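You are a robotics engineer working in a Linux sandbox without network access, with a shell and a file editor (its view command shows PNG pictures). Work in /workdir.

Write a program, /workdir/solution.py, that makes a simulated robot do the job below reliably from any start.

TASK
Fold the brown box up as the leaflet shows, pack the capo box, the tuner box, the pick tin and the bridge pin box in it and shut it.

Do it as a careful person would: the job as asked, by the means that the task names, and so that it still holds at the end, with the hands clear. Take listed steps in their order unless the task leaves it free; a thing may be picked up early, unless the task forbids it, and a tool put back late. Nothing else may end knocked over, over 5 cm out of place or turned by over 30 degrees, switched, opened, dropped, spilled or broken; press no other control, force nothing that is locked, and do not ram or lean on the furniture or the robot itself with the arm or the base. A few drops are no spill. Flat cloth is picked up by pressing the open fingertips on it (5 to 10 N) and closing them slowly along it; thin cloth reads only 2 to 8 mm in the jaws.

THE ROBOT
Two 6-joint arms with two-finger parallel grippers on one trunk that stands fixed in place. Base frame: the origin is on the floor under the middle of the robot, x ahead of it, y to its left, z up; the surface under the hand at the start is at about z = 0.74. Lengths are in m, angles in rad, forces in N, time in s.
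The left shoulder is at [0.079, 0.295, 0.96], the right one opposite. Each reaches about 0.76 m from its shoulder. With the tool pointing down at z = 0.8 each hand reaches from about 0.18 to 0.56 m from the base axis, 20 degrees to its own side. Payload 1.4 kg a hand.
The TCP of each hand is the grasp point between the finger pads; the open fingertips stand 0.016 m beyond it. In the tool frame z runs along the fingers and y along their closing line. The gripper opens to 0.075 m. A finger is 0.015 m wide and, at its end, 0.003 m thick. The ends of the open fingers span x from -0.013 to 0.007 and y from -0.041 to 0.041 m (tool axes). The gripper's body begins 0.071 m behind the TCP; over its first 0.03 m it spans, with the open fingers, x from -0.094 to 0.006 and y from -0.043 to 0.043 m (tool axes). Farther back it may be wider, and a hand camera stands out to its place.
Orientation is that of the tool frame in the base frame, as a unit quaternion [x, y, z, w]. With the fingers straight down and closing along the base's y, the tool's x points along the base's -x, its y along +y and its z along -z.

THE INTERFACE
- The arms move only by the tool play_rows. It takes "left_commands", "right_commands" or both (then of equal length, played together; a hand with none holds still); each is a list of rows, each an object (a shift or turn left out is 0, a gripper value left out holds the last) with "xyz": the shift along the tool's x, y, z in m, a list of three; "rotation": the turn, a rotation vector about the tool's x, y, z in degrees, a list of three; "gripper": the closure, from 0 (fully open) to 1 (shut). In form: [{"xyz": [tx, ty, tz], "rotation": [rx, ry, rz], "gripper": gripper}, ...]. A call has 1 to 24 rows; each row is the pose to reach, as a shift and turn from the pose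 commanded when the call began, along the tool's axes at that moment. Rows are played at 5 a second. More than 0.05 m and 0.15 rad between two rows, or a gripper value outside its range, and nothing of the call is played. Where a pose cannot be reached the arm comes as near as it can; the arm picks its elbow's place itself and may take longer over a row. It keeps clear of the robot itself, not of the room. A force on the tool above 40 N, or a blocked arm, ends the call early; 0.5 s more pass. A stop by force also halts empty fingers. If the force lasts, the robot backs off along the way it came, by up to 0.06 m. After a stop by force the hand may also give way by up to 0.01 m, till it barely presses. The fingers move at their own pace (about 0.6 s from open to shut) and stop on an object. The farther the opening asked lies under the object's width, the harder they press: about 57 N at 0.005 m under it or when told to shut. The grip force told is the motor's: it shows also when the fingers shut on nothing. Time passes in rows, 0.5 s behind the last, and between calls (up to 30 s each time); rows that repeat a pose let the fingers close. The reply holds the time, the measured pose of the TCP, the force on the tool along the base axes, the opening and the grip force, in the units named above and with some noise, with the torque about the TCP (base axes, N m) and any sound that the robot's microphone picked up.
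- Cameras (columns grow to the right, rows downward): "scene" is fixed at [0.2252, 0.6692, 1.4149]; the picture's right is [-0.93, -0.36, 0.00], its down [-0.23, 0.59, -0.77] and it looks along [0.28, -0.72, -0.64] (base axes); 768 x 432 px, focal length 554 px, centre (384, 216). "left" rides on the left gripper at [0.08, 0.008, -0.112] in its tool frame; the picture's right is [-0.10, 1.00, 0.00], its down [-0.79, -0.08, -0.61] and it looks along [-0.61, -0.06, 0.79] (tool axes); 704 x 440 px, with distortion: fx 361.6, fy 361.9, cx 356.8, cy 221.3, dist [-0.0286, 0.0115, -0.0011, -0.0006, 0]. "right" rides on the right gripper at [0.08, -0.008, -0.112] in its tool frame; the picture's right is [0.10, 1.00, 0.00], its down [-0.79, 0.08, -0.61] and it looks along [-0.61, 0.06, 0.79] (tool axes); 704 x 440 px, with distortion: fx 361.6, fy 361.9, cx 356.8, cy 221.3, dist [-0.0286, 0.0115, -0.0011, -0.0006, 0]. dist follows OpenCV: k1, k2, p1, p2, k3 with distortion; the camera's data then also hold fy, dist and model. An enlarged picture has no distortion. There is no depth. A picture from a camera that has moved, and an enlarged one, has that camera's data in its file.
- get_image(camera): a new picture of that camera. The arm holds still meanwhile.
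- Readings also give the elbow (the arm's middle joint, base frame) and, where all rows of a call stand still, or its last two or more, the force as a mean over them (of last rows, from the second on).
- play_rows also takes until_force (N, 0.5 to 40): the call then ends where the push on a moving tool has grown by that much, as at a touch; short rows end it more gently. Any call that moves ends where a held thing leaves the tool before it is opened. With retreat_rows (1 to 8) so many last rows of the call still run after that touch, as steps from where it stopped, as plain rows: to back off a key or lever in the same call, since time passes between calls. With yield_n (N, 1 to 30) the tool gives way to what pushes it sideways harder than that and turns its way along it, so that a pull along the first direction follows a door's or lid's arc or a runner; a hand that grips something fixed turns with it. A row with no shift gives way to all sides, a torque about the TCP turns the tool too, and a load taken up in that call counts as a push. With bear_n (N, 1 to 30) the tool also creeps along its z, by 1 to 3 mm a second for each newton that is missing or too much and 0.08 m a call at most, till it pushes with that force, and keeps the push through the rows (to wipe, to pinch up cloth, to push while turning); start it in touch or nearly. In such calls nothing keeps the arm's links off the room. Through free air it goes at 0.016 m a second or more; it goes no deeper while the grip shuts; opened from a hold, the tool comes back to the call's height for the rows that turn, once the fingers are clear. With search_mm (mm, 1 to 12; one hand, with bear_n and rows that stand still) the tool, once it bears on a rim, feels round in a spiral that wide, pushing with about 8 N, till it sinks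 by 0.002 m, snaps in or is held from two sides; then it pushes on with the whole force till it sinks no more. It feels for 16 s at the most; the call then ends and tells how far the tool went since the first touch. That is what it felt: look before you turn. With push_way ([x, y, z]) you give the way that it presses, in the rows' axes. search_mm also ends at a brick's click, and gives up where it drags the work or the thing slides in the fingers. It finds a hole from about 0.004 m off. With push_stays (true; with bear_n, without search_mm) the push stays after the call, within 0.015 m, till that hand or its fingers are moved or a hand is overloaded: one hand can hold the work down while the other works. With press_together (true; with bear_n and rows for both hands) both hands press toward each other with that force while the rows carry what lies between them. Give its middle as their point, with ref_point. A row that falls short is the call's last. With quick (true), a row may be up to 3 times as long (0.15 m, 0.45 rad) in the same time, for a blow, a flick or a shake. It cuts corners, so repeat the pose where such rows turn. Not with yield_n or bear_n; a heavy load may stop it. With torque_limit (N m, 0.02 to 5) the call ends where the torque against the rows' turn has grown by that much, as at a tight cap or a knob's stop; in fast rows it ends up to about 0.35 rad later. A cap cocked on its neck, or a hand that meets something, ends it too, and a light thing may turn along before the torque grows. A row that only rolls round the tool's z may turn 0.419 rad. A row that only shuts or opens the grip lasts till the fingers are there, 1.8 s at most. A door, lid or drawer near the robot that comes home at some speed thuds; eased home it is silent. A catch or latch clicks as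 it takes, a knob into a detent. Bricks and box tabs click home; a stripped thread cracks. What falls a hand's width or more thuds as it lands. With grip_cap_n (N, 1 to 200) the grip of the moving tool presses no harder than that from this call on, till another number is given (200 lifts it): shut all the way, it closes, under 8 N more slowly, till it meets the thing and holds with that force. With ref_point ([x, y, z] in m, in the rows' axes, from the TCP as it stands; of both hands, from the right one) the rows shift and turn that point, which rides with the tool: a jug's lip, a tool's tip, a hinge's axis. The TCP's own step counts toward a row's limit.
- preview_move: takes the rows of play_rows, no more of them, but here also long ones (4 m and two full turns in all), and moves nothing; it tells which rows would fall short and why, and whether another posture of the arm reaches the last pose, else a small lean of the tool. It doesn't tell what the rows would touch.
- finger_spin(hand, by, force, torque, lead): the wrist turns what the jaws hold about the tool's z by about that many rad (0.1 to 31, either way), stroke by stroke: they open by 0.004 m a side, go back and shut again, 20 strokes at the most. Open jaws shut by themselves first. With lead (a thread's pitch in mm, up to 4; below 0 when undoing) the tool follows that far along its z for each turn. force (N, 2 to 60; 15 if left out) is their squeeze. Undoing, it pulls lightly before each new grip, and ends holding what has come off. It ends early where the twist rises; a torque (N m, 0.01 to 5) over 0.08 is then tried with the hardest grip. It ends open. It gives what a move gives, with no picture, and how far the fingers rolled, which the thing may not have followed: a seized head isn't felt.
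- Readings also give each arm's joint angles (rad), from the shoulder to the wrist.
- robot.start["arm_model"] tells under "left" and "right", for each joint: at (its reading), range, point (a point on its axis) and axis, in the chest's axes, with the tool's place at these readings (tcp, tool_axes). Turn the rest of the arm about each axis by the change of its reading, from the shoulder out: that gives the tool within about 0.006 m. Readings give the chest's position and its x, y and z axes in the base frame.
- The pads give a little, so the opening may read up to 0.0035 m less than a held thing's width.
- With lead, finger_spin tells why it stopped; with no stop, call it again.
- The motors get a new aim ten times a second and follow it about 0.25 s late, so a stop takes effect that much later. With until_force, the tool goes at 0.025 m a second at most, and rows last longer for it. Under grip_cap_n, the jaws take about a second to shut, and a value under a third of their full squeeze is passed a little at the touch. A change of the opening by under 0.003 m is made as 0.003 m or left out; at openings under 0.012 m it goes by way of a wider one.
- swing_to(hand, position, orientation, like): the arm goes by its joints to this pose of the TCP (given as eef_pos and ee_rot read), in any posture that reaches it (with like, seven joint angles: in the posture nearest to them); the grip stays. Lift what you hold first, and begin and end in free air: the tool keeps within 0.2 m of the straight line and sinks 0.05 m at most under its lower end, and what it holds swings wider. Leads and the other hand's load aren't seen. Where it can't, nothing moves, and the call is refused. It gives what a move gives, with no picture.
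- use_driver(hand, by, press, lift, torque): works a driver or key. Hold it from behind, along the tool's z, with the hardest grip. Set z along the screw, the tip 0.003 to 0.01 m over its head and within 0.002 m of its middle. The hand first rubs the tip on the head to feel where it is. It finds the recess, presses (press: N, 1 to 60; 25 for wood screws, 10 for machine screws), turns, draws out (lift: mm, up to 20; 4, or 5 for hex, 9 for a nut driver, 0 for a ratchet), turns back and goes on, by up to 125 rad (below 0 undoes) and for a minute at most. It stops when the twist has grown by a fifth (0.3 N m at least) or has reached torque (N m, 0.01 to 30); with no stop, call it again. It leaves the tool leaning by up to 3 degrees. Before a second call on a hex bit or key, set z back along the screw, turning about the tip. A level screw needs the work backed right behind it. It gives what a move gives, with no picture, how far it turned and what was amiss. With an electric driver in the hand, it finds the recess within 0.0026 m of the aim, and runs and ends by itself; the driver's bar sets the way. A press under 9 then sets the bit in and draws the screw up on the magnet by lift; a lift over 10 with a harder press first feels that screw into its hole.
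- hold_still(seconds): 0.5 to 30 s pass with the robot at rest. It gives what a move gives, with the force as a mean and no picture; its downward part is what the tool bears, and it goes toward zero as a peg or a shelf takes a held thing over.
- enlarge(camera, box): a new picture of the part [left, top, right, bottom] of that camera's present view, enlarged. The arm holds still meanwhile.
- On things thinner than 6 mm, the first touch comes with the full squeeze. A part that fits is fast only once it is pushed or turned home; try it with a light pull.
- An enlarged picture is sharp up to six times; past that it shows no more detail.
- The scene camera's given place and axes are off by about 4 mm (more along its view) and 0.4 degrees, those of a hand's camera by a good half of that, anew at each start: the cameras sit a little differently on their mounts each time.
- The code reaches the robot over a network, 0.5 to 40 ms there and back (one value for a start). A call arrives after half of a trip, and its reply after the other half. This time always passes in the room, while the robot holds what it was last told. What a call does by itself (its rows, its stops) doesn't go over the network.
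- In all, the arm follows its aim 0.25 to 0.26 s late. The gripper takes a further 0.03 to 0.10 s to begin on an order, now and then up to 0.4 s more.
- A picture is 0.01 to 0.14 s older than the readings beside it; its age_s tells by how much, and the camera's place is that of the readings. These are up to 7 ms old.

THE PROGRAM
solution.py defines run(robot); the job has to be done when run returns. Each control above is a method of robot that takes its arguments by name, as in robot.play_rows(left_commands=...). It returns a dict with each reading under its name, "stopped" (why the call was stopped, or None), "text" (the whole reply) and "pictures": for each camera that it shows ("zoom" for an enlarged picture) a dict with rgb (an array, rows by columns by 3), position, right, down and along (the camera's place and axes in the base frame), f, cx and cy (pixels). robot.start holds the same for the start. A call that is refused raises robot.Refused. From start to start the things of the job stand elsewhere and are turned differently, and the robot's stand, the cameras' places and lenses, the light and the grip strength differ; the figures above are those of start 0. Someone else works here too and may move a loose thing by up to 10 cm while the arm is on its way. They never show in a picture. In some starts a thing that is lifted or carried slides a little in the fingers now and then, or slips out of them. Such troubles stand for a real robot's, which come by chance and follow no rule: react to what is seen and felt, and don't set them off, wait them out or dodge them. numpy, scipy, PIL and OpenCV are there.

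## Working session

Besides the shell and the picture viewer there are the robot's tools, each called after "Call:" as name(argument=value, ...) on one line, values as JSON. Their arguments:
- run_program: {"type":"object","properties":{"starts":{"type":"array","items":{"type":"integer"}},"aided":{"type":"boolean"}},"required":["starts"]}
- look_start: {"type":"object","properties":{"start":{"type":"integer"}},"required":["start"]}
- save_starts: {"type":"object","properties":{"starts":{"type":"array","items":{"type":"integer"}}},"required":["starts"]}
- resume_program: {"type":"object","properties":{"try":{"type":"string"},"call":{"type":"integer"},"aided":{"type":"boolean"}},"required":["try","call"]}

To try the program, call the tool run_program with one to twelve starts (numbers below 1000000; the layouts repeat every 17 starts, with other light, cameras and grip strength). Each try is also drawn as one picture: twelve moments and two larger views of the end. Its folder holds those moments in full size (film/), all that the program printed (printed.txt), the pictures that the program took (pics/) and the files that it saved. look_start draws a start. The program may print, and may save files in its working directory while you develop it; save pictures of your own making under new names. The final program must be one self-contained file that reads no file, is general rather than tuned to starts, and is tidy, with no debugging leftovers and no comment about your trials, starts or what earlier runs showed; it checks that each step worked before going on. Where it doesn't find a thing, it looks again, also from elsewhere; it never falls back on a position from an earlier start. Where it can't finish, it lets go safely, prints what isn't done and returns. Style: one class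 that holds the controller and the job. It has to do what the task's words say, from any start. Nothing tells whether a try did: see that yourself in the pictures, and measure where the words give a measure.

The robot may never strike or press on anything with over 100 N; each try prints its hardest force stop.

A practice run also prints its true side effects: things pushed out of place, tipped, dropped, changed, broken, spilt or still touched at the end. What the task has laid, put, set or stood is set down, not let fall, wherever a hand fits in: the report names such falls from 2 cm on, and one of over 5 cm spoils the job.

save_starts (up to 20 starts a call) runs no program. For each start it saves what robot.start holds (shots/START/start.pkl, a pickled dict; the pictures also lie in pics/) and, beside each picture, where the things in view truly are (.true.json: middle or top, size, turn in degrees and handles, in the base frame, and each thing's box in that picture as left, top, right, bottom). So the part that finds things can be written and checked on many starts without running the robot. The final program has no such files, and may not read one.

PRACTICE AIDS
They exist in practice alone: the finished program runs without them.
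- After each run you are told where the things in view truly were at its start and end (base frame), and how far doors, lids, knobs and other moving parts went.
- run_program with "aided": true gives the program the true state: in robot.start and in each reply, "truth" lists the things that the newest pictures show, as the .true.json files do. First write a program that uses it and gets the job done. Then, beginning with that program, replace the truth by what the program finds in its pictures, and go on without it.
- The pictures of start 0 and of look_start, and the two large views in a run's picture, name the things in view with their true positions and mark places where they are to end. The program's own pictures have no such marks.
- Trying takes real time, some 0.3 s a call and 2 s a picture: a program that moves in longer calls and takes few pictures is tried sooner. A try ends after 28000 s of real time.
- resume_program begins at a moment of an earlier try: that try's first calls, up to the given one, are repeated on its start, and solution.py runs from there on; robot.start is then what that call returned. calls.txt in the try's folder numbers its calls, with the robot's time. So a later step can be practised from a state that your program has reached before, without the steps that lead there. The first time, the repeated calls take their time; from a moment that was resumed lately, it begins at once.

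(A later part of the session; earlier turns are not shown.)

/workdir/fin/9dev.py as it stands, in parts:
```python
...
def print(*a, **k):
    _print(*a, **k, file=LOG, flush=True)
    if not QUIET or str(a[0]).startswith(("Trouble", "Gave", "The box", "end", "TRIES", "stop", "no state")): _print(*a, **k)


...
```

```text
truly, parts that move: brown box right side turns from 90 (shut) to 0 (open) degrees: 0 at the start, 0 to 160.7 on the way, 89.2 at the end; brown box right front ear turns from 90 (shut) to 0 (open) degrees: -0 at the start, -78 to 159.6 on the way, 89.6 at the end; brown box right back ear turns from 90 (shut) to 0 (open) degrees: 0 at the start, -74.5 to 169.8 on the way, 89.4 at the end; brown box left side turns from 90 (shut) to 0 (open) degrees: 0 at the start, 0 to 159.8 on the way, 89.4 at the end; brown box left front ear turns from 90 (shut) to 0 (open) degrees: -0 at the start, -75 to 159.1 on the way, 89.6 at the end; brown box front wall turns from 90 (shut) to 0 (open) degrees: -0 at the start, -4.5 to 90.7 on the way, 89.4 at the end; brown box back wall turns from 90 (shut) to 0 (open) degrees: -0 at the start, -0.5 to 90.6 on the way, 87.2 at the end; brown box left back ear turns from 90 (shut) to 0 (open) degrees: 0 at the start, -74.3 to 167.1 on the way, 89.3 at the end
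Trouble with packing the tuner box: the tuner box is not in the right hand
The box is folded, packed and shut.
end c453 t=712 box 390 -18 z741 yaw -2 tilt 0 Rwing=89 Lwing=90 Rside=89 Lside=89 Rfear=90 Lfear=90 top=84 lid=93 Lbear=89 tuck=86 inner=95 back=88
TRIES {'packing the tuner box': 2} troubles ('packing the tuner box',)

start 88: the program ran to its end; ended at 704 s after 440 calls; force stops 0; side effects: none; picture: runs/146_start88/film.png
truly, at the start (base frame, m): brown box middle [0.424, 0.08, 0.741], turned -80.0 degrees; capo box middle [0.275, 0.27, 0.749], turned 171.0 degrees; brown box inside top [0.426, 0.08, 0.743], turned -80.0 degrees; tuner box middle [0.459, -0.15, 0.749], turned 166.0 degrees; pick tin middle [0.374, 0.27, 0.748], turned 146.0 degrees; bridge pin box middle [0.34, -0.145, 0.748], turned -74.0 degrees; brown box right front ear middle [0.351, -0.044, 0.741], turned to -0.0 degrees (shut 90.0, open 0.0); brown box left front ear middle [0.313, 0.171, 0.741], turned to -0.0 degrees (shut 90.0, open 0.0); brown box left side middle [0.405, 0.187, 0.741], turned to 0.0 degrees (shut 90.0, open 0.0); brown box inner wall middle [0.283, 0.055, 0.741], turned to 0.0 degrees (shut 90.0, open 0.0); brown box wall top middle [0.309, 0.059, 0.741], turned to -0.0 degrees (shut 90.0, open 0.0); brown box front wall middle [0.334, 0.064, 0.741], turned to -0.0 degrees (shut 90.0, open 0.0); brown box right side middle [0.443, -0.028, 0.741], turned to 0.0 degrees (shut 90.0, open 0.0); brown box left back ear middle [0.495, 0.203, 0.741], turned to 0.0 degrees (shut 90.0, open 0.0); power lead middle [0.303, -0.312, 0.743]; fret brush middle [0.492, 0.417, 0.76], turned -6.0 degrees
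truly, at the end (base frame, m): brown box middle [0.381, 0.031, 0.741], turned -91.0 degrees; brown box left lid wing middle [0.386, 0.114, 0.77], turned to 87.5 degrees (shut 90.0, open 0.0); brown box left side middle [0.382, 0.118, 0.764], turned to 89.1 degrees (shut 90.0, open 0.0); brown box right lid wing middle [0.384, -0.051, 0.77], turned to 89.9 degrees (shut 90.0, open 0.0); brown box right side middle [0.379, -0.055, 0.764], turned to 89.1 degrees (shut 90.0, open 0.0); brown box left front ear middle [0.316, 0.091, 0.764], turned to 89.6 degrees (shut 90.0, open 0.0); brown box right front ear middle [0.314, -0.026, 0.764], turned to 89.6 degrees (shut 90.0, open 0.0); brown box wall top middle [0.315, 0.032, 0.787], turned to 82.8 degrees (shut 90.0, open 0.0); brown box lid middle [0.388, 0.031, 0.787], turned to 92.4 degrees (shut 90.0, open 0.0); brown box lid flap middle [0.323, 0.032, 0.769], turned to 87.1 degrees (shut 90.0, open 0.0); brown box inner wall middle [0.318, 0.032, 0.765], turned to 96.2 degrees (shut 90.0, open 0.0); brown box front wall middle [0.311, 0.033, 0.764], turned to 89.4 degrees (shut 90.0, open 0.0); brown box back wall middle [0.451, 0.03, 0.764], turned to 87.1 degrees (shut 90.0, open 0.0); power plug middle [0.41, -0.291, 0.746], turned -90.0 degrees; power lead middle [0.303, -0.312, 0.743]; power plug middle [0.41, -0.333, 0.746], turned -90.0 degrees
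truly, parts that move: brown box right front ear turns from 90 (shut) to 0 (open) degrees: -0 at the start, -78.8 to 163.9 on the way, 89.6 at the end; brown box left front ear turns from 90 (shut) to 0 (open) degrees: -0 at the start, -75.2 to 161.7 on the way, 89.6 at the end; brown box left side turns from 90 (shut) to 0 (open) degrees: 0 at the start, 0 to 159.9 on the way, 89.1 at the end; brown box inner wall turns from 90 (shut) to 0 (open) degrees: 0 at the start, -1.1 to 131.1 on the way, 96.2 at the end; brown box wall top turns from 90 (shut) to 0 (open) degrees: -0 at the start, -1 to 84.1 on the way, 82.8 at the end; brown box front wall turns from 90 (shut) to 0 (open) degrees: -0 at the start, -5.1 to 90.7 on the way, 89.4 at the end; brown box right side turns from 90 (shut) to 0 (open) degrees: 0 at the start, 0 to 161 on the way, 89.1 at the end; brown box left back ear turns from 90 (shut) to 0 (open) degrees: 0 at the start, -75.2 to 166.4 on the way, 89.3 at the end
The box is folded, packed and shut.
end c440 t=704 box 381 31 z741 yaw -1 tilt 0 Lwing=88 Lside=89 Rwing=90 Rside=89 Lfear=90 Rfear=90 top=83 lid=92 Lbear=89 tuck=87 back=88
TRIES {} troubles ()

start 90: the program ran to its end; ended at 699 s after 445 calls; force stops 0; side effects: none; picture: runs/146_start90/film.png
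truly, at the start (base frame, m): brown box middle [0.425, 0.002, 0.741], turned -89.0 degrees; capo box middle [0.453, 0.193, 0.749], turned -90.0 degrees; brown box inside top [0.426, 0.002, 0.743], turned -89.0 degrees; tuner box middle [0.411, -0.316, 0.749], turned 5.0 degrees; pick tin middle [0.238, 0.211, 0.748], turned 145.0 degrees; bridge pin box middle [0.415, -0.203, 0.748], turned 52.0 degrees; brown box right front ear middle [0.333, -0.11, 0.741], turned to -0.0 degrees (shut 90.0, open 0.0); brown box right side middle [0.427, -0.107, 0.741], turned to 0.0 degrees (shut 90.0, open 0.0); brown box left front ear middle [0.328, 0.108, 0.741], turned to -0.0 degrees (shut 90.0, open 0.0); brown box front wall middle [0.333, 0.0, 0.741], turned to -0.0 degrees (shut 90.0, open 0.0); brown box wall top middle [0.307, -0.001, 0.741], turned to -0.0 degrees (shut 90.0, open 0.0); brown box left side middle [0.422, 0.111, 0.741], turned to 0.0 degrees (shut 90.0, open 0.0); brown box right back ear middle [0.519, -0.105, 0.741], turned to 0.0 degrees (shut 90.0, open 0.0); brown box inner wall middle [0.282, -0.002, 0.741], turned to 0.0 degrees (shut 90.0, open 0.0); power plug middle [0.41, -0.391, 0.746], turned -90.0 degrees; brown box back wall middle [0.517, 0.004, 0.741], turned to -0.0 degrees (shut 90.0, open 0.0)
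truly, at the end (base frame, m): brown box middle [0.394, -0.005, 0.741], turned -89.0 degrees; capo box middle [0.364, 0.028, 0.752], turned -89.0 degrees; bridge pin box middle [0.365, -0.051, 0.751], turned 90.0 degrees; brown box right lid wing middle [0.399, -0.087, 0.772], turned to 92.1 degrees (shut 90.0, open 0.0); brown box right side middle [0.395, -0.092, 0.764], turned to 89.5 degrees (shut 90.0, open 0.0); brown box left lid wing middle [0.397, 0.077, 0.772], turned to 90.5 degrees (shut 90.0, open 0.0); brown box left side middle [0.393, 0.082, 0.764], turned to 89.1 degrees (shut 90.0, open 0.0); brown box right front ear middle [0.329, -0.064, 0.764], turned to 89.6 degrees (shut 90.0, open 0.0); brown box left front ear middle [0.327, 0.052, 0.764], turned to 89.6 degrees (shut 90.0, open 0.0); brown box wall top middle [0.328, -0.006, 0.787], turned to 84.1 degrees (shut 90.0, open 0.0); brown box lid middle [0.401, -0.005, 0.788], turned to 91.2 degrees (shut 90.0, open 0.0); brown box lid flap middle [0.336, -0.006, 0.772], turned to 88.0 degrees (shut 90.0, open 0.0); brown box inner wall middle [0.332, -0.006, 0.765], turned to 94.9 degrees (shut 90.0, open 0.0); brown box front wall middle [0.325, -0.006, 0.764], turned to 89.4 degrees (shut 90.0, open 0.0); brown box back wall middle [0.464, -0.004, 0.764], turned to 87.0 degrees (shut 90.0, open 0.0); fret brush middle [0.492, 0.317, 0.76], turned -6.0 degrees
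truly, parts that move: brown box right front ear turns from 90 (shut) to 0 (open) degrees: -0 at the start, -77.6 to 163 on the way, 89.6 at the end; brown box right side turns from 90 (shut) to 0 (open) degrees: 0 at the start, 0 to 160.6 on the way, 89.5 at the end; brown box left front ear turns from 90 (shut) to 0 (open) degrees: -0 at the start, -77.8 to 162.5 on the way, 89.6 at the end; brown box front wall turns from 90 (shut) to 0 (open) degrees: -0 at the start, -4.6 to 90.7 on the way, 89.4 at the end; brown box wall top turns from 90 (shut) to 0 (open) degrees: -0 at the start, -1.3 to 85.9 on the way, 84.1 at the end; brown box left side turns from 90 (shut) to 0 (open) degrees: 0 at the start, 0 to 160.6 on the way, 89.1 at the end; brown box right back ear turns from 90 (shut) to 0 (open) degrees: 0 at the start, -77.6 to 169.1 on the way, 89.3 at the end; brown box inner wall turns from 90 (shut) to 0 (open) degrees: 0 at the start, -1.5 to 131.7 on the way, 94.9 at the end
The box is folded, packed and shut.
end c445 t=699 box 394 -5 z741 yaw 1 tilt 0 Rwing=92 Rside=90 Lwing=90 Lside=89 Rfear=90 Lfear=90 top=84 lid=91 Rbear=89 tuck=88 back=88
TRIES {} troubles ()

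start 91: the program ran to its end; ended at 694 s after 428 calls; force stops 0; side effects: none; picture: runs/146_start91/film.png
truly, at the start (base frame, m): brown box middle [0.39, -0.003, 0.741], turned -98.0 degrees; capo box middle [0.272, 0.23, 0.749], turned 118.0 degrees; brown box inside top [0.391, -0.003, 0.743], turned -98.0 degrees; tuner box middle [0.324, -0.281, 0.749], turned 13.0 degrees; pick tin middle [0.458, 0.201, 0.748], turned 67.0 degrees; bridge pin box middle [0.443, -0.197, 0.748], turned -74.0 degrees; brown box left front ear middle [0.311, 0.118, 0.741], turned to -0.0 degrees (shut 90.0, open 0.0); brown box right front ear middle [0.282, -0.098, 0.741], turned to -0.0 degrees (shut 90.0, open 0.0); brown box right side middle [0.375, -0.111, 0.741], turned to 0.0 degrees (shut 90.0, open 0.0); brown box left side middle [0.404, 0.105, 0.741], turned to 0.0 degrees (shut 90.0, open 0.0); brown box front wall middle [0.299, 0.009, 0.741], turned to -0.0 degrees (shut 90.0, open 0.0); brown box wall top middle [0.273, 0.013, 0.741], turned to -0.0 degrees (shut 90.0, open 0.0); brown box inner wall middle [0.248, 0.016, 0.741], turned to 0.0 degrees (shut 90.0, open 0.0); brown box right back ear middle [0.466, -0.123, 0.741], turned to 0.0 degrees (shut 90.0, open 0.0); brown box left back ear middle [0.495, 0.093, 0.741], turned to 0.0 degrees (shut 90.0, open 0.0); brown box back wall middle [0.481, -0.015, 0.741], turned to -0.0 degrees (shut 90.0, open 0.0)
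truly, at the end (base frame, m): brown box middle [0.381, -0.003, 0.741], turned -90.0 degrees; brown box right lid wing middle [0.386, -0.086, 0.77], turned to 87.9 degrees (shut 90.0, open 0.0); brown box right side middle [0.381, -0.09, 0.764], turned to 89.1 degrees (shut 90.0, open 0.0); brown box left lid wing middle [0.385, 0.079, 0.77], turned to 89.1 degrees (shut 90.0, open 0.0); brown box left side middle [0.381, 0.084, 0.764], turned to 89.1 degrees (shut 90.0, open 0.0); brown box right front ear middle [0.315, -0.062, 0.764], turned to 89.6 degrees (shut 90.0, open 0.0); brown box left front ear middle [0.315, 0.055, 0.764], turned to 89.6 degrees (shut 90.0, open 0.0); brown box wall top middle [0.315, -0.003, 0.787], turned to 83.9 degrees (shut 90.0, open 0.0); brown box lid middle [0.388, -0.003, 0.787], turned to 92.4 degrees (shut 90.0, open 0.0); brown box lid flap middle [0.323, -0.003, 0.769], turned to 87.1 degrees (shut 90.0, open 0.0); brown box inner wall middle [0.319, -0.003, 0.765], turned to 95.2 degrees (shut 90.0, open 0.0); brown box front wall middle [0.312, -0.004, 0.764], turned to 89.4 degrees (shut 90.0, open 0.0); brown box back wall middle [0.451, -0.003, 0.764], turned to 87.1 degrees (shut 90.0, open 0.0); power plug middle [0.41, -0.341, 0.746], turned -90.0 degrees; power lead middle [0.302, -0.362, 0.743]; power plug middle [0.41, -0.383, 0.746], turned -90.0 degrees
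truly, parts that move: brown box left front ear turns from 90 (shut) to 0 (open) degrees: -0 at the start, -78.5 to 159.7 on the way, 89.6 at the end; brown box right front ear turns from 90 (shut) to 0 (open) degrees: -0 at the start, -76.3 to 159.9 on the way, 89.6 at the end; brown box right side turns from 90 (shut) to 0 (open) degrees: 0 at the start, 0 to 160.2 on the way, 89.1 at the end; brown box left side turns from 90 (shut) to 0 (open) degrees: 0 at the start, 0 to 160.8 on the way, 89.1 at the end; brown box front wall turns from 90 (shut) to 0 (open) degrees: -0 at the start, -4.3 to 90.7 on the way, 89.4 at the end; brown box wall top turns from 90 (shut) to 0 (open) degrees: -0 at the start, -1.3 to 85.8 on the way, 83.9 at the end; brown box inner wall turns from 90 (shut) to 0 (open) degrees: 0 at the start, -1.5 to 126.7 on the way, 95.2 at the end; brown box right back ear turns from 90 (shut) to 0 (open) degrees: 0 at the start, -76.3 to 168.7 on the way, 89.3 at the end
The box is folded, packed and shut.
end c428 t=694 box 381 -3 z741 yaw 0 tilt 0 Rwing=88 Rside=89 Lwing=89 Lside=89 Rfear=90 Lfear=90 top=84 lid=92 Rbear=89 Lbear=89 tuck=87 inner=95 front=89 back=88
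TRIES {} troubles ()

start 92: the program ran to its end; ended at 756 s after 468 calls; force stops 0; side effects: none; picture: runs/146_start92/film.png
truly, at the start (base frame, m): brown box middle [0.432, 0.007, 0.741], turned -76.0 degrees; capo box middle [0.38, 0.234, 0.749], turned 122.0 degrees; brown box inside top [0.434, 0.007, 0.743], turned -76.0 degrees; tuner box middle [0.301, -0.233, 0.749], turned -83.0 degrees; pick tin middle [0.501, 0.218, 0.748], turned -35.0 degrees; bridge pin box middle [0.485, -0.235, 0.748], turned 132.0 degrees; brown box right front ear middle [0.367, -0.122, 0.741], turned to -0.0 degrees (shut 90.0, open 0.0); brown box right side middle [0.459, -0.099, 0.741], turned to 0.0 degrees (shut 90.0, open 0.0); brown box wall top middle [0.318, -0.022, 0.741], turned to -0.0 degrees (shut 90.0, open 0.0); brown box front wall middle [0.343, -0.016, 0.741], turned to -0.0 degrees (shut 90.0, open 0.0); brown box inner wall middle [0.294, -0.028, 0.741], turned to 0.0 degrees (shut 90.0, open 0.0); care case middle [0.337, 0.517, 0.756], turned -90.0 degrees; power plug middle [0.41, -0.341, 0.746], turned -90.0 degrees; power lead middle [0.302, -0.362, 0.743]; brown box right back ear middle [0.547, -0.077, 0.741], turned to 0.0 degrees (shut 90.0, open 0.0); power plug middle [0.41, -0.383, 0.746], turned -90.0 degrees
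truly, at the end (base frame, m): brown box middle [0.393, 0.009, 0.741], turned -89.0 degrees; brown box left lid wing middle [0.396, 0.091, 0.77], turned to 88.4 degrees (shut 90.0, open 0.0); brown box left side middle [0.391, 0.095, 0.764], turned to 89.4 degrees (shut 90.0, open 0.0); brown box right lid wing middle [0.398, -0.074, 0.77], turned to 88.2 degrees (shut 90.0, open 0.0); brown box right side middle [0.394, -0.078, 0.764], turned to 89.0 degrees (shut 90.0, open 0.0); brown box left front ear middle [0.326, 0.066, 0.764], turned to 89.6 degrees (shut 90.0, open 0.0); brown box right front ear middle [0.328, -0.051, 0.764], turned to 89.6 degrees (shut 90.0, open 0.0); brown box wall top middle [0.327, 0.008, 0.787], turned to 83.7 degrees (shut 90.0, open 0.0); brown box lid middle [0.4, 0.009, 0.787], turned to 92.1 degrees (shut 90.0, open 0.0); brown box lid flap middle [0.335, 0.008, 0.77], turned to 87.2 degrees (shut 90.0, open 0.0); brown box inner wall middle [0.331, 0.008, 0.765], turned to 95.3 degrees (shut 90.0, open 0.0); brown box front wall middle [0.324, 0.007, 0.764], turned to 89.4 degrees (shut 90.0, open 0.0); brown box back wall middle [0.463, 0.01, 0.764], turned to 87.1 degrees (shut 90.0, open 0.0); power plug middle [0.41, -0.341, 0.746], turned -90.0 degrees; power lead middle [0.302, -0.362, 0.743]; fret brush middle [0.492, 0.367, 0.76], turned -6.0 degrees
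truly, parts that move: brown box right front ear turns from 90 (shut) to 0 (open) degrees: -0 at the start, -78 to 164.2 on the way, 89.6 at the end; brown box right side turns from 90 (shut) to 0 (open) degrees: 0 at the start, 0 to 160.7 on the way, 89 at the end; brown box wall top turns from 90 (shut) to 0 (open) degrees: -0 at the start, -1 to 85.4 on the way, 83.7 at the end; brown box front wall turns from 90 (shut) to 0 (open) degrees: -0 at the start, -4.2 to 90.7 on the way, 89.4 at the end; brown box inner wall turns from 90 (shut) to 0 (open) degrees: 0 at the start, -1.4 to 133.7 on the way, 95.3 at the end; brown box right back ear turns from 90 (shut) to 0 (open) degrees: 0 at the start, -77.9 to 170.5 on the way, 89.4 at the end; brown box left front ear turns from 90 (shut) to 0 (open) degrees: -0 at the start, -76.5 to 160 on the way, 89.6 at the end; brown box left side turns from 90 (shut) to 0 (open) degrees: 0 at the start, 0 to 160.2 on the way, 89.4 at the end
Trouble with packing the tuner box: the tuner box is not in the right hand
The box is folded, packed and shut.
end c468 t=756 box 393 9 z741 yaw 1 tilt 0 Lwing=88 Lside=89 Rwing=88 Rside=89 Lfear=90 Rfear=90 top=84 lid=92 Rbear=89 tuck=87 inner=95 back=88
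TRIES {'the right side': 2, 'packing the tuner box': 3} troubles ('packing the tuner box',)

start 93: the program ran to its end; ended at 726 s after 452 calls; force stops 0; side effects: none; picture: runs/146_start93/film.png
truly, at the start (base frame, m): brown box middle [0.301, 0.048, 0.741], turned -100.0 degrees; capo box middle [0.296, 0.251, 0.749], turned 150.0 degrees; brown box inside top [0.302, 0.048, 0.743], turned -100.0 degrees; tuner box middle [0.324, -0.208, 0.749], turned -77.0 degrees; pick tin middle [0.354, 0.349, 0.748], turned 167.0 degrees; bridge pin box middle [0.409, -0.165, 0.748], turned 94.0 degrees; brown box left side middle [0.32, 0.156, 0.741], turned to 0.0 degrees (shut 90.0, open 0.0); brown box left front ear middle [0.228, 0.172, 0.741], turned to -0.0 degrees (shut 90.0, open 0.0); brown box left back ear middle [0.41, 0.139, 0.741], turned to 0.0 degrees (shut 90.0, open 0.0); brown box right side middle [0.281, -0.059, 0.741], turned to 0.0 degrees (shut 90.0, open 0.0); fret brush middle [0.442, 0.417, 0.76], turned -6.0 degrees; brown box right front ear middle [0.189, -0.042, 0.741], turned to -0.0 degrees (shut 90.0, open 0.0); brown box front wall middle [0.211, 0.065, 0.741], turned to -0.0 degrees (shut 90.0, open 0.0); brown box right back ear middle [0.371, -0.075, 0.741], turned to 0.0 degrees (shut 90.0, open 0.0); brown box wall top middle [0.185, 0.069, 0.741], turned to -0.0 degrees (shut 90.0, open 0.0); brown box left lid wing middle [0.497, 0.113, 0.741], turned to 0.0 degrees (shut 90.0, open 0.0)
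truly, at the end (base frame, m): brown box middle [0.392, 0.03, 0.741], turned -92.0 degrees; brown box left lid wing middle [0.399, 0.111, 0.769], turned to 90.5 degrees (shut 90.0, open 0.0); brown box left side middle [0.395, 0.116, 0.764], turned to 89.5 degrees (shut 90.0, open 0.0); brown box right lid wing middle [0.394, -0.053, 0.769], turned to 90.1 degrees (shut 90.0, open 0.0); brown box right side middle [0.389, -0.057, 0.764], turned to 90.0 degrees (shut 90.0, open 0.0); brown box left front ear middle [0.328, 0.09, 0.764], turned to 89.6 degrees (shut 90.0, open 0.0); brown box right front ear middle [0.324, -0.026, 0.764], turned to 89.6 degrees (shut 90.0, open 0.0); brown box wall top middle [0.326, 0.032, 0.787], turned to 84.0 degrees (shut 90.0, open 0.0); brown box lid middle [0.399, 0.029, 0.786], turned to 93.5 degrees (shut 90.0, open 0.0); brown box lid flap middle [0.334, 0.031, 0.767], turned to 86.1 degrees (shut 90.0, open 0.0); brown box inner wall middle [0.33, 0.032, 0.765], turned to 95.1 degrees (shut 90.0, open 0.0); brown box front wall middle [0.323, 0.032, 0.764], turned to 89.4 degrees (shut 90.0, open 0.0); brown box back wall middle [0.462, 0.027, 0.764], turned to 87.2 degrees (shut 90.0, open 0.0); power plug middle [0.36, -0.291, 0.746], turned -90.0 degrees; power plug middle [0.36, -0.333, 0.746], turned -90.0 degrees; power lead middle [0.252, -0.312, 0.743]
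truly, parts that move: brown box left side turns from 90 (shut) to 0 (open) degrees: 0 at the start, 0 to 160.3 on the way, 89.5 at the end; brown box left front ear turns from 90 (shut) to 0 (open) degrees: -0 at the start, -76.5 to 156.6 on the way, 89.6 at the end; brown box left back ear turns from 90 (shut) to 0 (open) degrees: 0 at the start, -75.2 to 165.9 on the way, 89.4 at the end; brown box right side turns from 90 (shut) to 0 (open) degrees: 0 at the start, 0 to 160.3 on the way, 90 at the end; brown box right front ear turns from 90 (shut) to 0 (open) degrees: -0 at the start, -76.8 to 162.6 on the way, 89.6 at the end; brown box front wall turns from 90 (shut) to 0 (open) degrees: -0 at the start, -2.8 to 90.7 on the way, 89.4 at the end; brown box right back ear turns from 90 (shut) to 0 (open) degrees: 0 at the start, -73.8 to 169.6 on the way, 89.4 at the end; brown box wall top turns from 90 (shut) to 0 (open) degrees: -0 at the start, -1.3 to 85.8 on the way, 84 at the end
The box is folded, packed and shut.
end c452 t=726 box 392 30 z741 yaw -2 tilt 0 Lwing=90 Lside=90 Rwing=90 Rside=90 Lfear=90 Rfear=90 top=84 lid=94 Lbear=89 Rbear=89 tuck=86 back=88
TRIES {'drawing the blank out': 3} troubles ()

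start 94: the program ran to its end; ended at 719 s after 460 calls; force stops 0; side effects: none; picture: runs/146_start94/film.png
truly, at the start (base frame, m): brown box middle [0.429, -0.022, 0.741], turned -71.0 degrees; capo box middle [0.341, 0.178, 0.749], turned 91.0 degrees; brown box inside top [0.43, -0.021, 0.743], turned -71.0 degrees; tuner box middle [0.573, -0.188, 0.749], turned -138.0 degrees; pick tin middle [0.458, 0.199, 0.748], turned 88.0 degrees; bridge pin box middle [0.299, -0.219, 0.748], turned -154.0 degrees; brown box left front ear middle [0.304, 0.051, 0.741], turned to -0.0 degrees (shut 90.0, open 0.0); brown box right front ear middle [0.375, -0.155, 0.741], turned to -0.0 degrees (shut 90.0, open 0.0); brown box inner wall middle [0.293, -0.068, 0.741], turned to 0.0 degrees (shut 90.0, open 0.0); brown box left side middle [0.394, 0.081, 0.741], turned to 0.0 degrees (shut 90.0, open 0.0); brown box wall top middle [0.318, -0.06, 0.741], turned to -0.0 degrees (shut 90.0, open 0.0); brown box front wall middle [0.342, -0.052, 0.741], turned to -0.0 degrees (shut 90.0, open 0.0); brown box right side middle [0.464, -0.125, 0.741], turned to 0.0 degrees (shut 90.0, open 0.0); brown box left back ear middle [0.48, 0.111, 0.741], turned to 0.0 degrees (shut 90.0, open 0.0); power lead middle [0.353, -0.362, 0.743]; power plug middle [0.46, -0.341, 0.746], turned -90.0 degrees
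truly, at the end (base frame, m): brown box middle [0.39, -0.017, 0.741], turned -90.0 degrees; brown box right lid wing middle [0.395, -0.099, 0.77], turned to 89.5 degrees (shut 90.0, open 0.0); brown box right side middle [0.391, -0.104, 0.764], turned to 89.2 degrees (shut 90.0, open 0.0); brown box left lid wing middle [0.394, 0.066, 0.77], turned to 88.4 degrees (shut 90.0, open 0.0); brown box left side middle [0.389, 0.07, 0.764], turned to 89.1 degrees (shut 90.0, open 0.0); brown box right front ear middle [0.325, -0.076, 0.764], turned to 89.6 degrees (shut 90.0, open 0.0); brown box left front ear middle [0.324, 0.041, 0.764], turned to 89.6 degrees (shut 90.0, open 0.0); brown box wall top middle [0.324, -0.017, 0.787], turned to 84.7 degrees (shut 90.0, open 0.0); brown box lid middle [0.397, -0.017, 0.787], turned to 92.6 degrees (shut 90.0, open 0.0); brown box lid flap middle [0.332, -0.017, 0.769], turned to 86.9 degrees (shut 90.0, open 0.0); brown box inner wall middle [0.328, -0.017, 0.765], turned to 94.3 degrees (shut 90.0, open 0.0); brown box front wall middle [0.321, -0.017, 0.764], turned to 89.4 degrees (shut 90.0, open 0.0); brown box back wall middle [0.46, -0.016, 0.764], turned to 87.1 degrees (shut 90.0, open 0.0); power lead middle [0.353, -0.362, 0.743]; power plug middle [0.46, -0.341, 0.746], turned -90.0 degrees; patch lead middle [0.353, -0.45, 0.743]
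truly, parts that move: brown box left front ear turns from 90 (shut) to 0 (open) degrees: -0 at the start, -76.6 to 166 on the way, 89.6 at the end; brown box right front ear turns from 90 (shut) to 0 (open) degrees: -0 at the start, -64.9 to 159.7 on the way, 89.6 at the end; brown box inner wall turns from 90 (shut) to 0 (open) degrees: 0 at the start, -1.7 to 131 on the way, 94.3 at the end; brown box left side turns from 90 (shut) to 0 (open) degrees: 0 at the start, 0 to 160.3 on the way, 89.1 at the end; brown box wall top turns from 90 (shut) to 0 (open) degrees: -0 at the start, -1.5 to 86.4 on the way, 84.7 at the end; brown box front wall turns from 90 (shut) to 0 (open) degrees: -0 at the start, -4.1 to 90.7 on the way, 89.4 at the end; brown box right side turns from 90 (shut) to 0 (open) degrees: 0 at the start, 0 to 157.7 on the way, 89.2 at the end; brown box left back ear turns from 90 (shut) to 0 (open) degrees: 0 at the start, -76.6 to 168.6 on the way, 89.3 at the end
Trouble with packing the pick tin: the pick tin is not in the left hand
The box is folded, packed and shut.
end c460 t=719 box 390 -17 z741 yaw 0 tilt 0 Rwing=90 Rside=89 Lwing=88 Lside=89 Rfear=90 Lfear=90 top=85 lid=93 Rbear=89 Lbear=89 back=88
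TRIES {'packing the pick tin': 3} troubles ('packing the pick tin',)

start 95: the program ran to its end; ended at 690 s after 439 calls; force stops 0; side effects: none; picture: runs/146_start95/film.png
truly, at the start (base frame, m): brown box middle [0.343, -0.073, 0.741], turned -74.0 degrees; capo box middle [0.481, 0.219, 0.749], turned 140.0 degrees; brown box inside top [0.344, -0.073, 0.743], turned -74.0 degrees; tuner box middle [0.532, -0.276, 0.749], turned -126.0 degrees; pick tin middle [0.328, 0.165, 0.748], turned 83.0 degrees; bridge pin box middle [0.356, -0.279, 0.748], turned 49.0 degrees; brown box right side middle [0.373, -0.178, 0.741], turned to 0.0 degrees (shut 90.0, open 0.0); brown box right front ear middle [0.282, -0.204, 0.741], turned to -0.0 degrees (shut 90.0, open 0.0); brown box left side middle [0.313, 0.032, 0.741], turned to 0.0 degrees (shut 90.0, open 0.0); brown box left back ear middle [0.401, 0.056, 0.741], turned to 0.0 degrees (shut 90.0, open 0.0); brown box right back ear middle [0.46, -0.153, 0.741], turned to 0.0 degrees (shut 90.0, open 0.0); brown box front wall middle [0.255, -0.098, 0.741], turned to -0.0 degrees (shut 90.0, open 0.0); brown box wall top middle [0.23, -0.106, 0.741], turned to -0.0 degrees (shut 90.0, open 0.0); brown box left front ear middle [0.222, 0.006, 0.741], turned to -0.0 degrees (shut 90.0, open 0.0); brown box inner wall middle [0.205, -0.113, 0.741], turned to 0.0 degrees (shut 90.0, open 0.0); brown box back wall middle [0.431, -0.048, 0.741], turned to -0.0 degrees (shut 90.0, open 0.0)
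truly, at the end (base frame, m): brown box middle [0.394, -0.034, 0.741], turned -90.0 degrees; brown box right lid wing middle [0.399, -0.116, 0.77], turned to 90.6 degrees (shut 90.0, open 0.0); brown box left lid wing middle [0.398, 0.049, 0.77], turned to 87.5 degrees (shut 90.0, open 0.0); brown box right side middle [0.394, -0.121, 0.764], turned to 89.2 degrees (shut 90.0, open 0.0); brown box left side middle [0.393, 0.053, 0.764], turned to 89.1 degrees (shut 90.0, open 0.0); brown box right front ear middle [0.328, -0.093, 0.764], turned to 89.6 degrees (shut 90.0, open 0.0); brown box left front ear middle [0.328, 0.024, 0.764], turned to 89.6 degrees (shut 90.0, open 0.0); brown box wall top middle [0.328, -0.034, 0.787], turned to 83.9 degrees (shut 90.0, open 0.0); brown box lid middle [0.401, -0.034, 0.787], turned to 92.6 degrees (shut 90.0, open 0.0); brown box lid flap middle [0.336, -0.034, 0.769], turned to 86.9 degrees (shut 90.0, open 0.0); brown box inner wall middle [0.332, -0.034, 0.765], turned to 95.2 degrees (shut 90.0, open 0.0); brown box front wall middle [0.324, -0.034, 0.764], turned to 89.4 degrees (shut 90.0, open 0.0); brown box back wall middle [0.464, -0.034, 0.764], turned to 87.1 degrees (shut 90.0, open 0.0); power plug middle [0.36, -0.391, 0.746], turned -90.0 degrees; fret brush middle [0.442, 0.317, 0.76], turned -6.0 degrees; graphite bottle middle [0.512, 0.297, 0.769], turned -90.0 degrees
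truly, parts that move: brown box right side turns from 90 (shut) to 0 (open) degrees: 0 at the start, 0 to 158.7 on the way, 89.2 at the end; brown box right front ear turns from 90 (shut) to 0 (open) degrees: -0 at the start, -69.6 to 160.4 on the way, 89.6 at the end; brown box left side turns from 90 (shut) to 0 (open) degrees: 0 at the start, 0 to 158.4 on the way, 89.1 at the end; brown box left back ear turns from 90 (shut) to 0 (open) degrees: 0 at the start, -69.3 to 169.2 on the way, 89.4 at the end; brown box right back ear turns from 90 (shut) to 0 (open) degrees: 0 at the start, -69.5 to 167.1 on the way, 89.3 at the end; brown box front wall turns from 90 (shut) to 0 (open) degrees: -0 at the start, -6.1 to 90.7 on the way, 89.4 at the end; brown box wall top turns from 90 (shut) to 0 (open) degrees: -0 at the start, -1.2 to 85.3 on the way, 83.9 at the end; brown box left front ear turns from 90 (shut) to 0 (open) degrees: -0 at the start, -69.4 to 157.7 on the way, 89.6 at the end
The box is folded, packed and shut.
end c439 t=690 box 394 -34 z741 yaw 0 tilt 0 Rwing=91 Lwing=88 Rside=89 Lside=89 Rfear=90 Lfear=90 top=84 lid=93 Rbear=89 Lbear=89 back=88
TRIES {'drawing the blank out': 2} troubles ()

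start 96: the program ran to its end; ended at 745 s after 464 calls; force stops 0; side effects: none; picture: runs/146_start96/film.png
truly, at the start (base frame, m): brown box middle [0.366, -0.052, 0.741], turned -80.0 degrees; capo box middle [0.281, 0.149, 0.749], turned 98.0 degrees; brown box inside top [0.367, -0.051, 0.743], turned -80.0 degrees; tuner box middle [0.563, -0.176, 0.749], turned 177.0 degrees; pick tin middle [0.574, 0.168, 0.748], turned 11.0 degrees; bridge pin box middle [0.342, -0.324, 0.748], turned 126.0 degrees; brown box right side middle [0.385, -0.159, 0.741], turned to 0.0 degrees (shut 90.0, open 0.0); brown box left side middle [0.347, 0.056, 0.741], turned to 0.0 degrees (shut 90.0, open 0.0); brown box right front ear middle [0.292, -0.175, 0.741], turned to -0.0 degrees (shut 90.0, open 0.0); brown box left front ear middle [0.254, 0.039, 0.741], turned to -0.0 degrees (shut 90.0, open 0.0); brown box left back ear middle [0.437, 0.071, 0.741], turned to 0.0 degrees (shut 90.0, open 0.0); brown box right back ear middle [0.474, -0.143, 0.741], turned to 0.0 degrees (shut 90.0, open 0.0); power plug middle [0.36, -0.391, 0.746], turned -90.0 degrees; brown box front wall middle [0.275, -0.067, 0.741], turned to -0.0 degrees (shut 90.0, open 0.0); brown box wall top middle [0.25, -0.072, 0.741], turned to -0.0 degrees (shut 90.0, open 0.0); brown box back wall middle [0.456, -0.036, 0.741], turned to -0.0 degrees (shut 90.0, open 0.0)
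truly, at the end (base frame, m): brown box middle [0.391, -0.018, 0.741], turned -86.0 degrees; brown box inside top [0.393, -0.018, 0.743], turned -86.0 degrees; bridge pin box middle [0.368, -0.065, 0.751], turned -86.0 degrees; brown box right lid wing middle [0.402, -0.099, 0.771], turned to 90.9 degrees (shut 90.0, open 0.0); brown box left lid wing middle [0.389, 0.064, 0.771], turned to 90.2 degrees (shut 90.0, open 0.0); brown box right side middle [0.398, -0.105, 0.764], turned to 89.0 degrees (shut 90.0, open 0.0); brown box left side middle [0.384, 0.068, 0.764], turned to 89.0 degrees (shut 90.0, open 0.0); brown box right front ear middle [0.33, -0.082, 0.765], turned to 89.6 degrees (shut 90.0, open 0.0); brown box left front ear middle [0.321, 0.035, 0.764], turned to 89.6 degrees (shut 90.0, open 0.0); brown box wall top middle [0.325, -0.024, 0.787], turned to 83.3 degrees (shut 90.0, open 0.0); brown box lid middle [0.398, -0.018, 0.788], turned to 91.9 degrees (shut 90.0, open 0.0); brown box lid flap middle [0.334, -0.023, 0.771], turned to 87.5 degrees (shut 90.0, open 0.0); brown box inner wall middle [0.329, -0.023, 0.765], turned to 95.7 degrees (shut 90.0, open 0.0); brown box front wall middle [0.322, -0.024, 0.764], turned to 89.4 degrees (shut 90.0, open 0.0); brown box back wall middle [0.461, -0.013, 0.764], turned to 87.1 degrees (shut 90.0, open 0.0); fret brush middle [0.442, 0.317, 0.76], turned -6.0 degrees
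truly, parts that move: brown box right side turns from 90 (shut) to 0 (open) degrees: 0 at the start, 0 to 159.7 on the way, 89 at the end; brown box left side turns from 90 (shut) to 0 (open) degrees: 0 at the start, 0 to 160.6 on the way, 89 at the end; brown box right front ear turns from 90 (shut) to 0 (open) degrees: -0 at the start, -74.2 to 157.6 on the way, 89.6 at the end; brown box left front ear turns from 90 (shut) to 0 (open) degrees: -0 at the start, -77.8 to 163.8 on the way, 89.6 at the end; brown box left back ear turns from 90 (shut) to 0 (open) degrees: 0 at the start, -77.8 to 169.6 on the way, 89.3 at the end; brown box right back ear turns from 90 (shut) to 0 (open) degrees: 0 at the start, -74.2 to 163.7 on the way, 83.7 at the end; brown box front wall turns from 90 (shut) to 0 (open) degrees: -0 at the start, -3.1 to 90.7 on the way, 89.4 at the end; brown box wall top turns from 90 (shut) to 0 (open) degrees: -0 at the start, -1.4 to 85 on the way, 83.3 at the end
Trouble with packing the tuner box: the tuner box is not in the right hand
The box is folded, packed and shut.
end c464 t=745 box 391 -18 z741 yaw 4 tilt 0 Rwing=91 Lwing=90 Rside=89 Lside=89 Rfear=90 Lfear=90 top=83 lid=92 tuck=88 Lbear=89 back=88
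TRIES {'packing the tuner box': 4} troubles ('packing the tuner box',)

start 97: the program ran to its end; ended at 715 s after 447 calls; force stops 0; side effects: none; picture: runs/146_start97/film.png
truly, at the start (base frame, m): brown box middle [0.356, -0.105, 0.741], turned -104.0 degrees; capo box middle [0.281, 0.127, 0.749], turned 48.0 degrees; brown box inside top [0.357, -0.106, 0.743], turned -104.0 degrees; tuner box middle [0.546, -0.325, 0.749], turned -154.0 degrees; pick tin middle [0.37, 0.141, 0.748], turned 20.0 degrees; bridge pin box middle [0.361, -0.372, 0.748], turned -145.0 degrees; patch lead middle [0.302, -0.55, 0.743]; power lead middle [0.302, -0.638, 0.743]; brown box left front ear middle [0.292, 0.024, 0.741], turned to -0.0 degrees (shut 90.0, open 0.0); power lead middle [0.302, -0.462, 0.743]; patch plug middle [0.42, -0.571, 0.747], turned -90.0 degrees; power plug middle [0.41, -0.617, 0.746], turned -90.0 degrees; brown box wall top middle [0.242, -0.076, 0.741], turned to -0.0 degrees (shut 90.0, open 0.0); brown box front wall middle [0.267, -0.082, 0.741], turned to -0.0 degrees (shut 90.0, open 0.0); brown box left side middle [0.383, 0.0, 0.741], turned to 0.0 degrees (shut 90.0, open 0.0); patch plug middle [0.42, -0.529, 0.747], turned -90.0 degrees
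truly, at the end (base frame, m): brown box middle [0.399, -0.043, 0.741], turned -90.0 degrees; brown box right lid wing middle [0.403, -0.125, 0.77], turned to 89.7 degrees (shut 90.0, open 0.0); brown box right side middle [0.399, -0.129, 0.764], turned to 89.4 degrees (shut 90.0, open 0.0); brown box left lid wing middle [0.404, 0.039, 0.77], turned to 90.1 degrees (shut 90.0, open 0.0); brown box left side middle [0.4, 0.044, 0.764], turned to 89.1 degrees (shut 90.0, open 0.0); brown box right front ear middle [0.333, -0.1, 0.764], turned to 89.6 degrees (shut 90.0, open 0.0); brown box left front ear middle [0.334, 0.016, 0.764], turned to 89.6 degrees (shut 90.0, open 0.0); brown box wall top middle [0.333, -0.042, 0.787], turned to 83.8 degrees (shut 90.0, open 0.0); brown box lid middle [0.407, -0.043, 0.787], turned to 92.5 degrees (shut 90.0, open 0.0); brown box lid flap middle [0.342, -0.042, 0.769], turned to 87.0 degrees (shut 90.0, open 0.0); brown box inner wall middle [0.337, -0.042, 0.765], turned to 95.2 degrees (shut 90.0, open 0.0); brown box front wall middle [0.33, -0.042, 0.764], turned to 89.4 degrees (shut 90.0, open 0.0); brown box back wall middle [0.47, -0.043, 0.764], turned to 87.1 degrees (shut 90.0, open 0.0); fret brush middle [0.492, 0.267, 0.76], turned -6.0 degrees; graphite bottle middle [0.562, 0.247, 0.769], turned -90.0 degrees; power plug middle [0.41, -0.441, 0.746], turned -90.0 degrees
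truly, parts that move: brown box left front ear turns from 90 (shut) to 0 (open) degrees: -0 at the start, -78.2 to 161.8 on the way, 89.6 at the end; brown box wall top turns from 90 (shut) to 0 (open) degrees: -0 at the start, -0.9 to 85.4 on the way, 83.8 at the end; brown box front wall turns from 90 (shut) to 0 (open) degrees: -0 at the start, -4.6 to 90.7 on the way, 89.4 at the end; brown box left side turns from 90 (shut) to 0 (open) degrees: 0 at the start, 0 to 160.8 on the way, 89.1 at the end; brown box right front ear turns from 90 (shut) to 0 (open) degrees: -0 at the start, -78.2 to 159.9 on the way, 89.6 at the end; brown box right side turns from 90 (shut) to 0 (open) degrees: 0 at the start, 0 to 160.8 on the way, 89.4 at the end; brown box right back ear turns from 90 (shut) to 0 (open) degrees: 0 at the start, -78.1 to 167.2 on the way, 89.3 at the end; brown box back wall turns from 90 (shut) to 0 (open) degrees: -0 at the start, -0.5 to 90.6 on the way, 87.1 at the end
The box is folded, packed and shut.
end c447 t=715 box 399 -43 z741 yaw 0 tilt 0 Rwing=90 Rside=89 Lwing=90 Lside=89 Rfear=90 Lfear=90 top=84 lid=92 Lbear=89 tuck=87 inner=95 front=89 back=87
TRIES {} troubles ()
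```

```bash
cd /workdir && cat > tools/lastin.py <<'E'
import sys, re
for f in sys.argv[1:]:
    last={}; sl=[]
    for l in open(f):
        m=re.match(r"\s+inspect (\w+)[\w ]* (\[.*?\]|None) (\w+) true (\[.*\]|None)",l)
        if m: last[m[1]]=re.sub(r"[.\[\]]","",re.sub(r"\s+"," ",m[4])).strip()
        m=re.match(r"\s+slid .* (-?\d+)",l)
        if m and abs(int(m[1]))>6: sl.append(l.strip())
    print(f.split('/')[-2], ' | '.join(k[:3]+' '+v for k,v in last.items()), sl or '')
E
python3 tools/lastin.py runs/146_*/log.txt; sed -n '/packing the tuner/,$p' runs/146_start96/log.txt | grep -v "inspect\|previews" | cut -c1-150; ls runs/146_start96/film runs/146_start96/pics | tail -5; ls runs/146_start96/film
```

```text
146_start85 cap -28 35 12 90 0 | tun 24 -37 12 92 0 | pic 20 39 11 90 0 | bri -27 -42 11 90 0 
146_start86 cap -28 37 12 89 0 | tun 21 -35 12 91 0 | pic 20 44 11 88 0 | bri -27 -43 11 90 0 
146_start87 cap -29 32 12 90 0 | tun 17 -42 12 90 0 | pic 22 42 11 90 0 | bri -27 -45 11 90 0 
146_start88 cap -27 35 12 90 0 | tun 25 -39 12 87 0 | pic 24 42 11 90 0 | bri -27 -46 11 90 0 
146_start90 cap -28 35 12 90 0 | tun 20 -38 12 90 0 | pic 21 42 11 90 0 | bri -29 -45 11 90 0 
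146_start91 cap -29 34 12 90 0 | tun 21 -39 12 90 0 | pic 20 42 11 90 0 | bri -28 -43 11 90 0 
146_start92 cap -29 35 12 90 0 | tun 20 -40 23 90 90 | pic 20 41 11 89 0 | bri -27 -46 11 90 0 
146_start93 cap -29 36 12 90 0 | tun 24 -40 12 91 0 | pic 23 39 11 90 0 | bri -27 -48 11 90 0 
146_start94 cap -27 34 12 91 0 | tun 26 -39 12 93 0 | pic 23 41 11 90 0 | bri -26 -48 11 90 0 
146_start95 cap -30 33 12 90 0 | tun 23 -40 12 90 0 | pic 18 43 11 91 0 | bri -28 -47 11 89 0 
146_start96 cap -28 34 12 90 0 | pic 22 40 11 90 0 | bri -27 -45 11 89 0 | tun 20 -36 12 89 0 
146_start97 cap -30 35 12 90 0 | tun 22 -34 12 91 0 | pic 18 43 11 90 0 | bri -29 -43 11 90 0 
== packing the tuner box 
   found right [ 561. -170.   -2.] (62, 40, 18) true [ 563. -176.  749.  177.    0.]
   plan width 40 tool z [ 0.34  0.   -0.94] slot [ 23. -37.  90.] z 3
Trouble with packing the tuner box: the tuner box is not in the right hand
  look[321] t=552 box 397 -23 0 off -2 6 1 top=65(84) back=33 lid=45
== packing the tuner box 
   found right [613. -87. 169.] (62, 40, 18) true [617. -94. 749. 168.   0.]
  look[337] t=574 box 393 -11 6 off -1 6 1 top=64(84) back=30 lid=47
== packing the tuner box 
   found right [ 615. -167.  170.] (62, 40, 18) true [ 617. -174.  749.  169.    0.]
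  look[351] t=594 box 393 -11 6 off -1 6 1 top=62(84) back=30 lid=47
== packing the pick tin 
   found left [565. 179.  12.] (55, 40, 16) true [574. 168. 748.  11.   0.]
   plan width 40 tool z [ 0.34  0.   -0.94] slot [ 23.  40. -90.] z 3
   slid pick tin 0
  look[380] t=631 box 393 -10 6 off -1 7 1 top=61(84) back=29 lid=47
== packing the bridge pin box 
   found right [ 343. -318.  128.] (50, 36, 16) true [ 342. -324.  748.  126.    0.]
   plan width 36 tool z [ 0.  0. -1.] slot [-26. -43. -90.] z 3
   slid bridge pin box -2
  look[405] t=669 box 392 -11 6 off -2 6 1 top=60(84) back=29 lid=47
== packing the tuner box 
   found right [ 552. -174.  -10.] (62, 40, 18) true [ 552. -182.  749.  169.    0.]
   plan width 40 tool z [ 0.34  0.   -0.94] slot [ 23. -37.  90.] z 3
   slid tuner box 0
  look[432] t=704 box 392 -10 6 off -2 7 1 top=59(84) back=29 lid=47
== shutting the lid +1
  look[461] t=745 box 390 -13 5 off -1 5 1 top=58(83) back=90(88) lid=90(92) tuck=88 Lwing=93(90) Rwing=95(91)
The box is folded, packed and shut.
end c464 t=745 box 391 -18 z741 yaw 4 tilt 0 Rwing=91 Lwing=90 Rside=89 Lside=89 Rfear=90 Lfear=90 top=83 lid=92 tuck=88 Lbear=89 back=88
TRIES {'packing the tuner box': 4} troubles ('packing the tuner box',)
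483_right.png
512_left.json
512_left.png
513_right.json
513_right.png
00_0s.png
01_24s.png
02_63s.png
03_89s.png
04_126s.png
05_183s.png
06_232s.png
07_326s.png
08_401s.png
09_496s.png
10_683s.png
11_745s.png
```

```bash
cd /workdir && python3 - <<'E'
import cv2, numpy as np
a=cv2.imread('runs/146_start96/pics/513_right.png'); b=cv2.imread('runs/146_start96/film/11_745s.png'); c=cv2.imread('runs/146_start96/film.png')
print(a.shape,b.shape,c.shape)
h=c.shape[0]
cv2.imwrite('tmp/m.png', np.hstack([cv2.resize(a[0:300,200:680],(640,400)), cv2.resize(c[int(h*0.58):, c.shape[1]//2:],(640,400))]))
E
grep -h "look" runs/146_start96/log.txt | sed -n 5,9p | cut -c1-150
```

```text
(440, 704, 3) (400, 640, 3) (1000, 1280, 3)
  look[108] t=211 box 373 -30 4 off -4 6 1 Lside=93(89) Rside=95(90) Lfear=-42 Rfear=82 Lbear=-43(-41) Rbear=84
  look[121] t=242 box 374 -31 4 off -3 5 1 Lside=97(92) Rside=95(90) Lfear=85 Rfear=82 Lbear=85(87) Rbear=84
  look[139] t=279 box 406 -27 4 off -2 6 1 front=29(31) top=11(1) inner=54(59) back=10 Lside=93(88) Rside=93(88)
  look[172] t=331 box 408 -23 5 off -2 6 1 front=89 top=72(82) inner=97
  look[181] t=343 box 383 -23 1 off -2 6 1 top=71(82)
```

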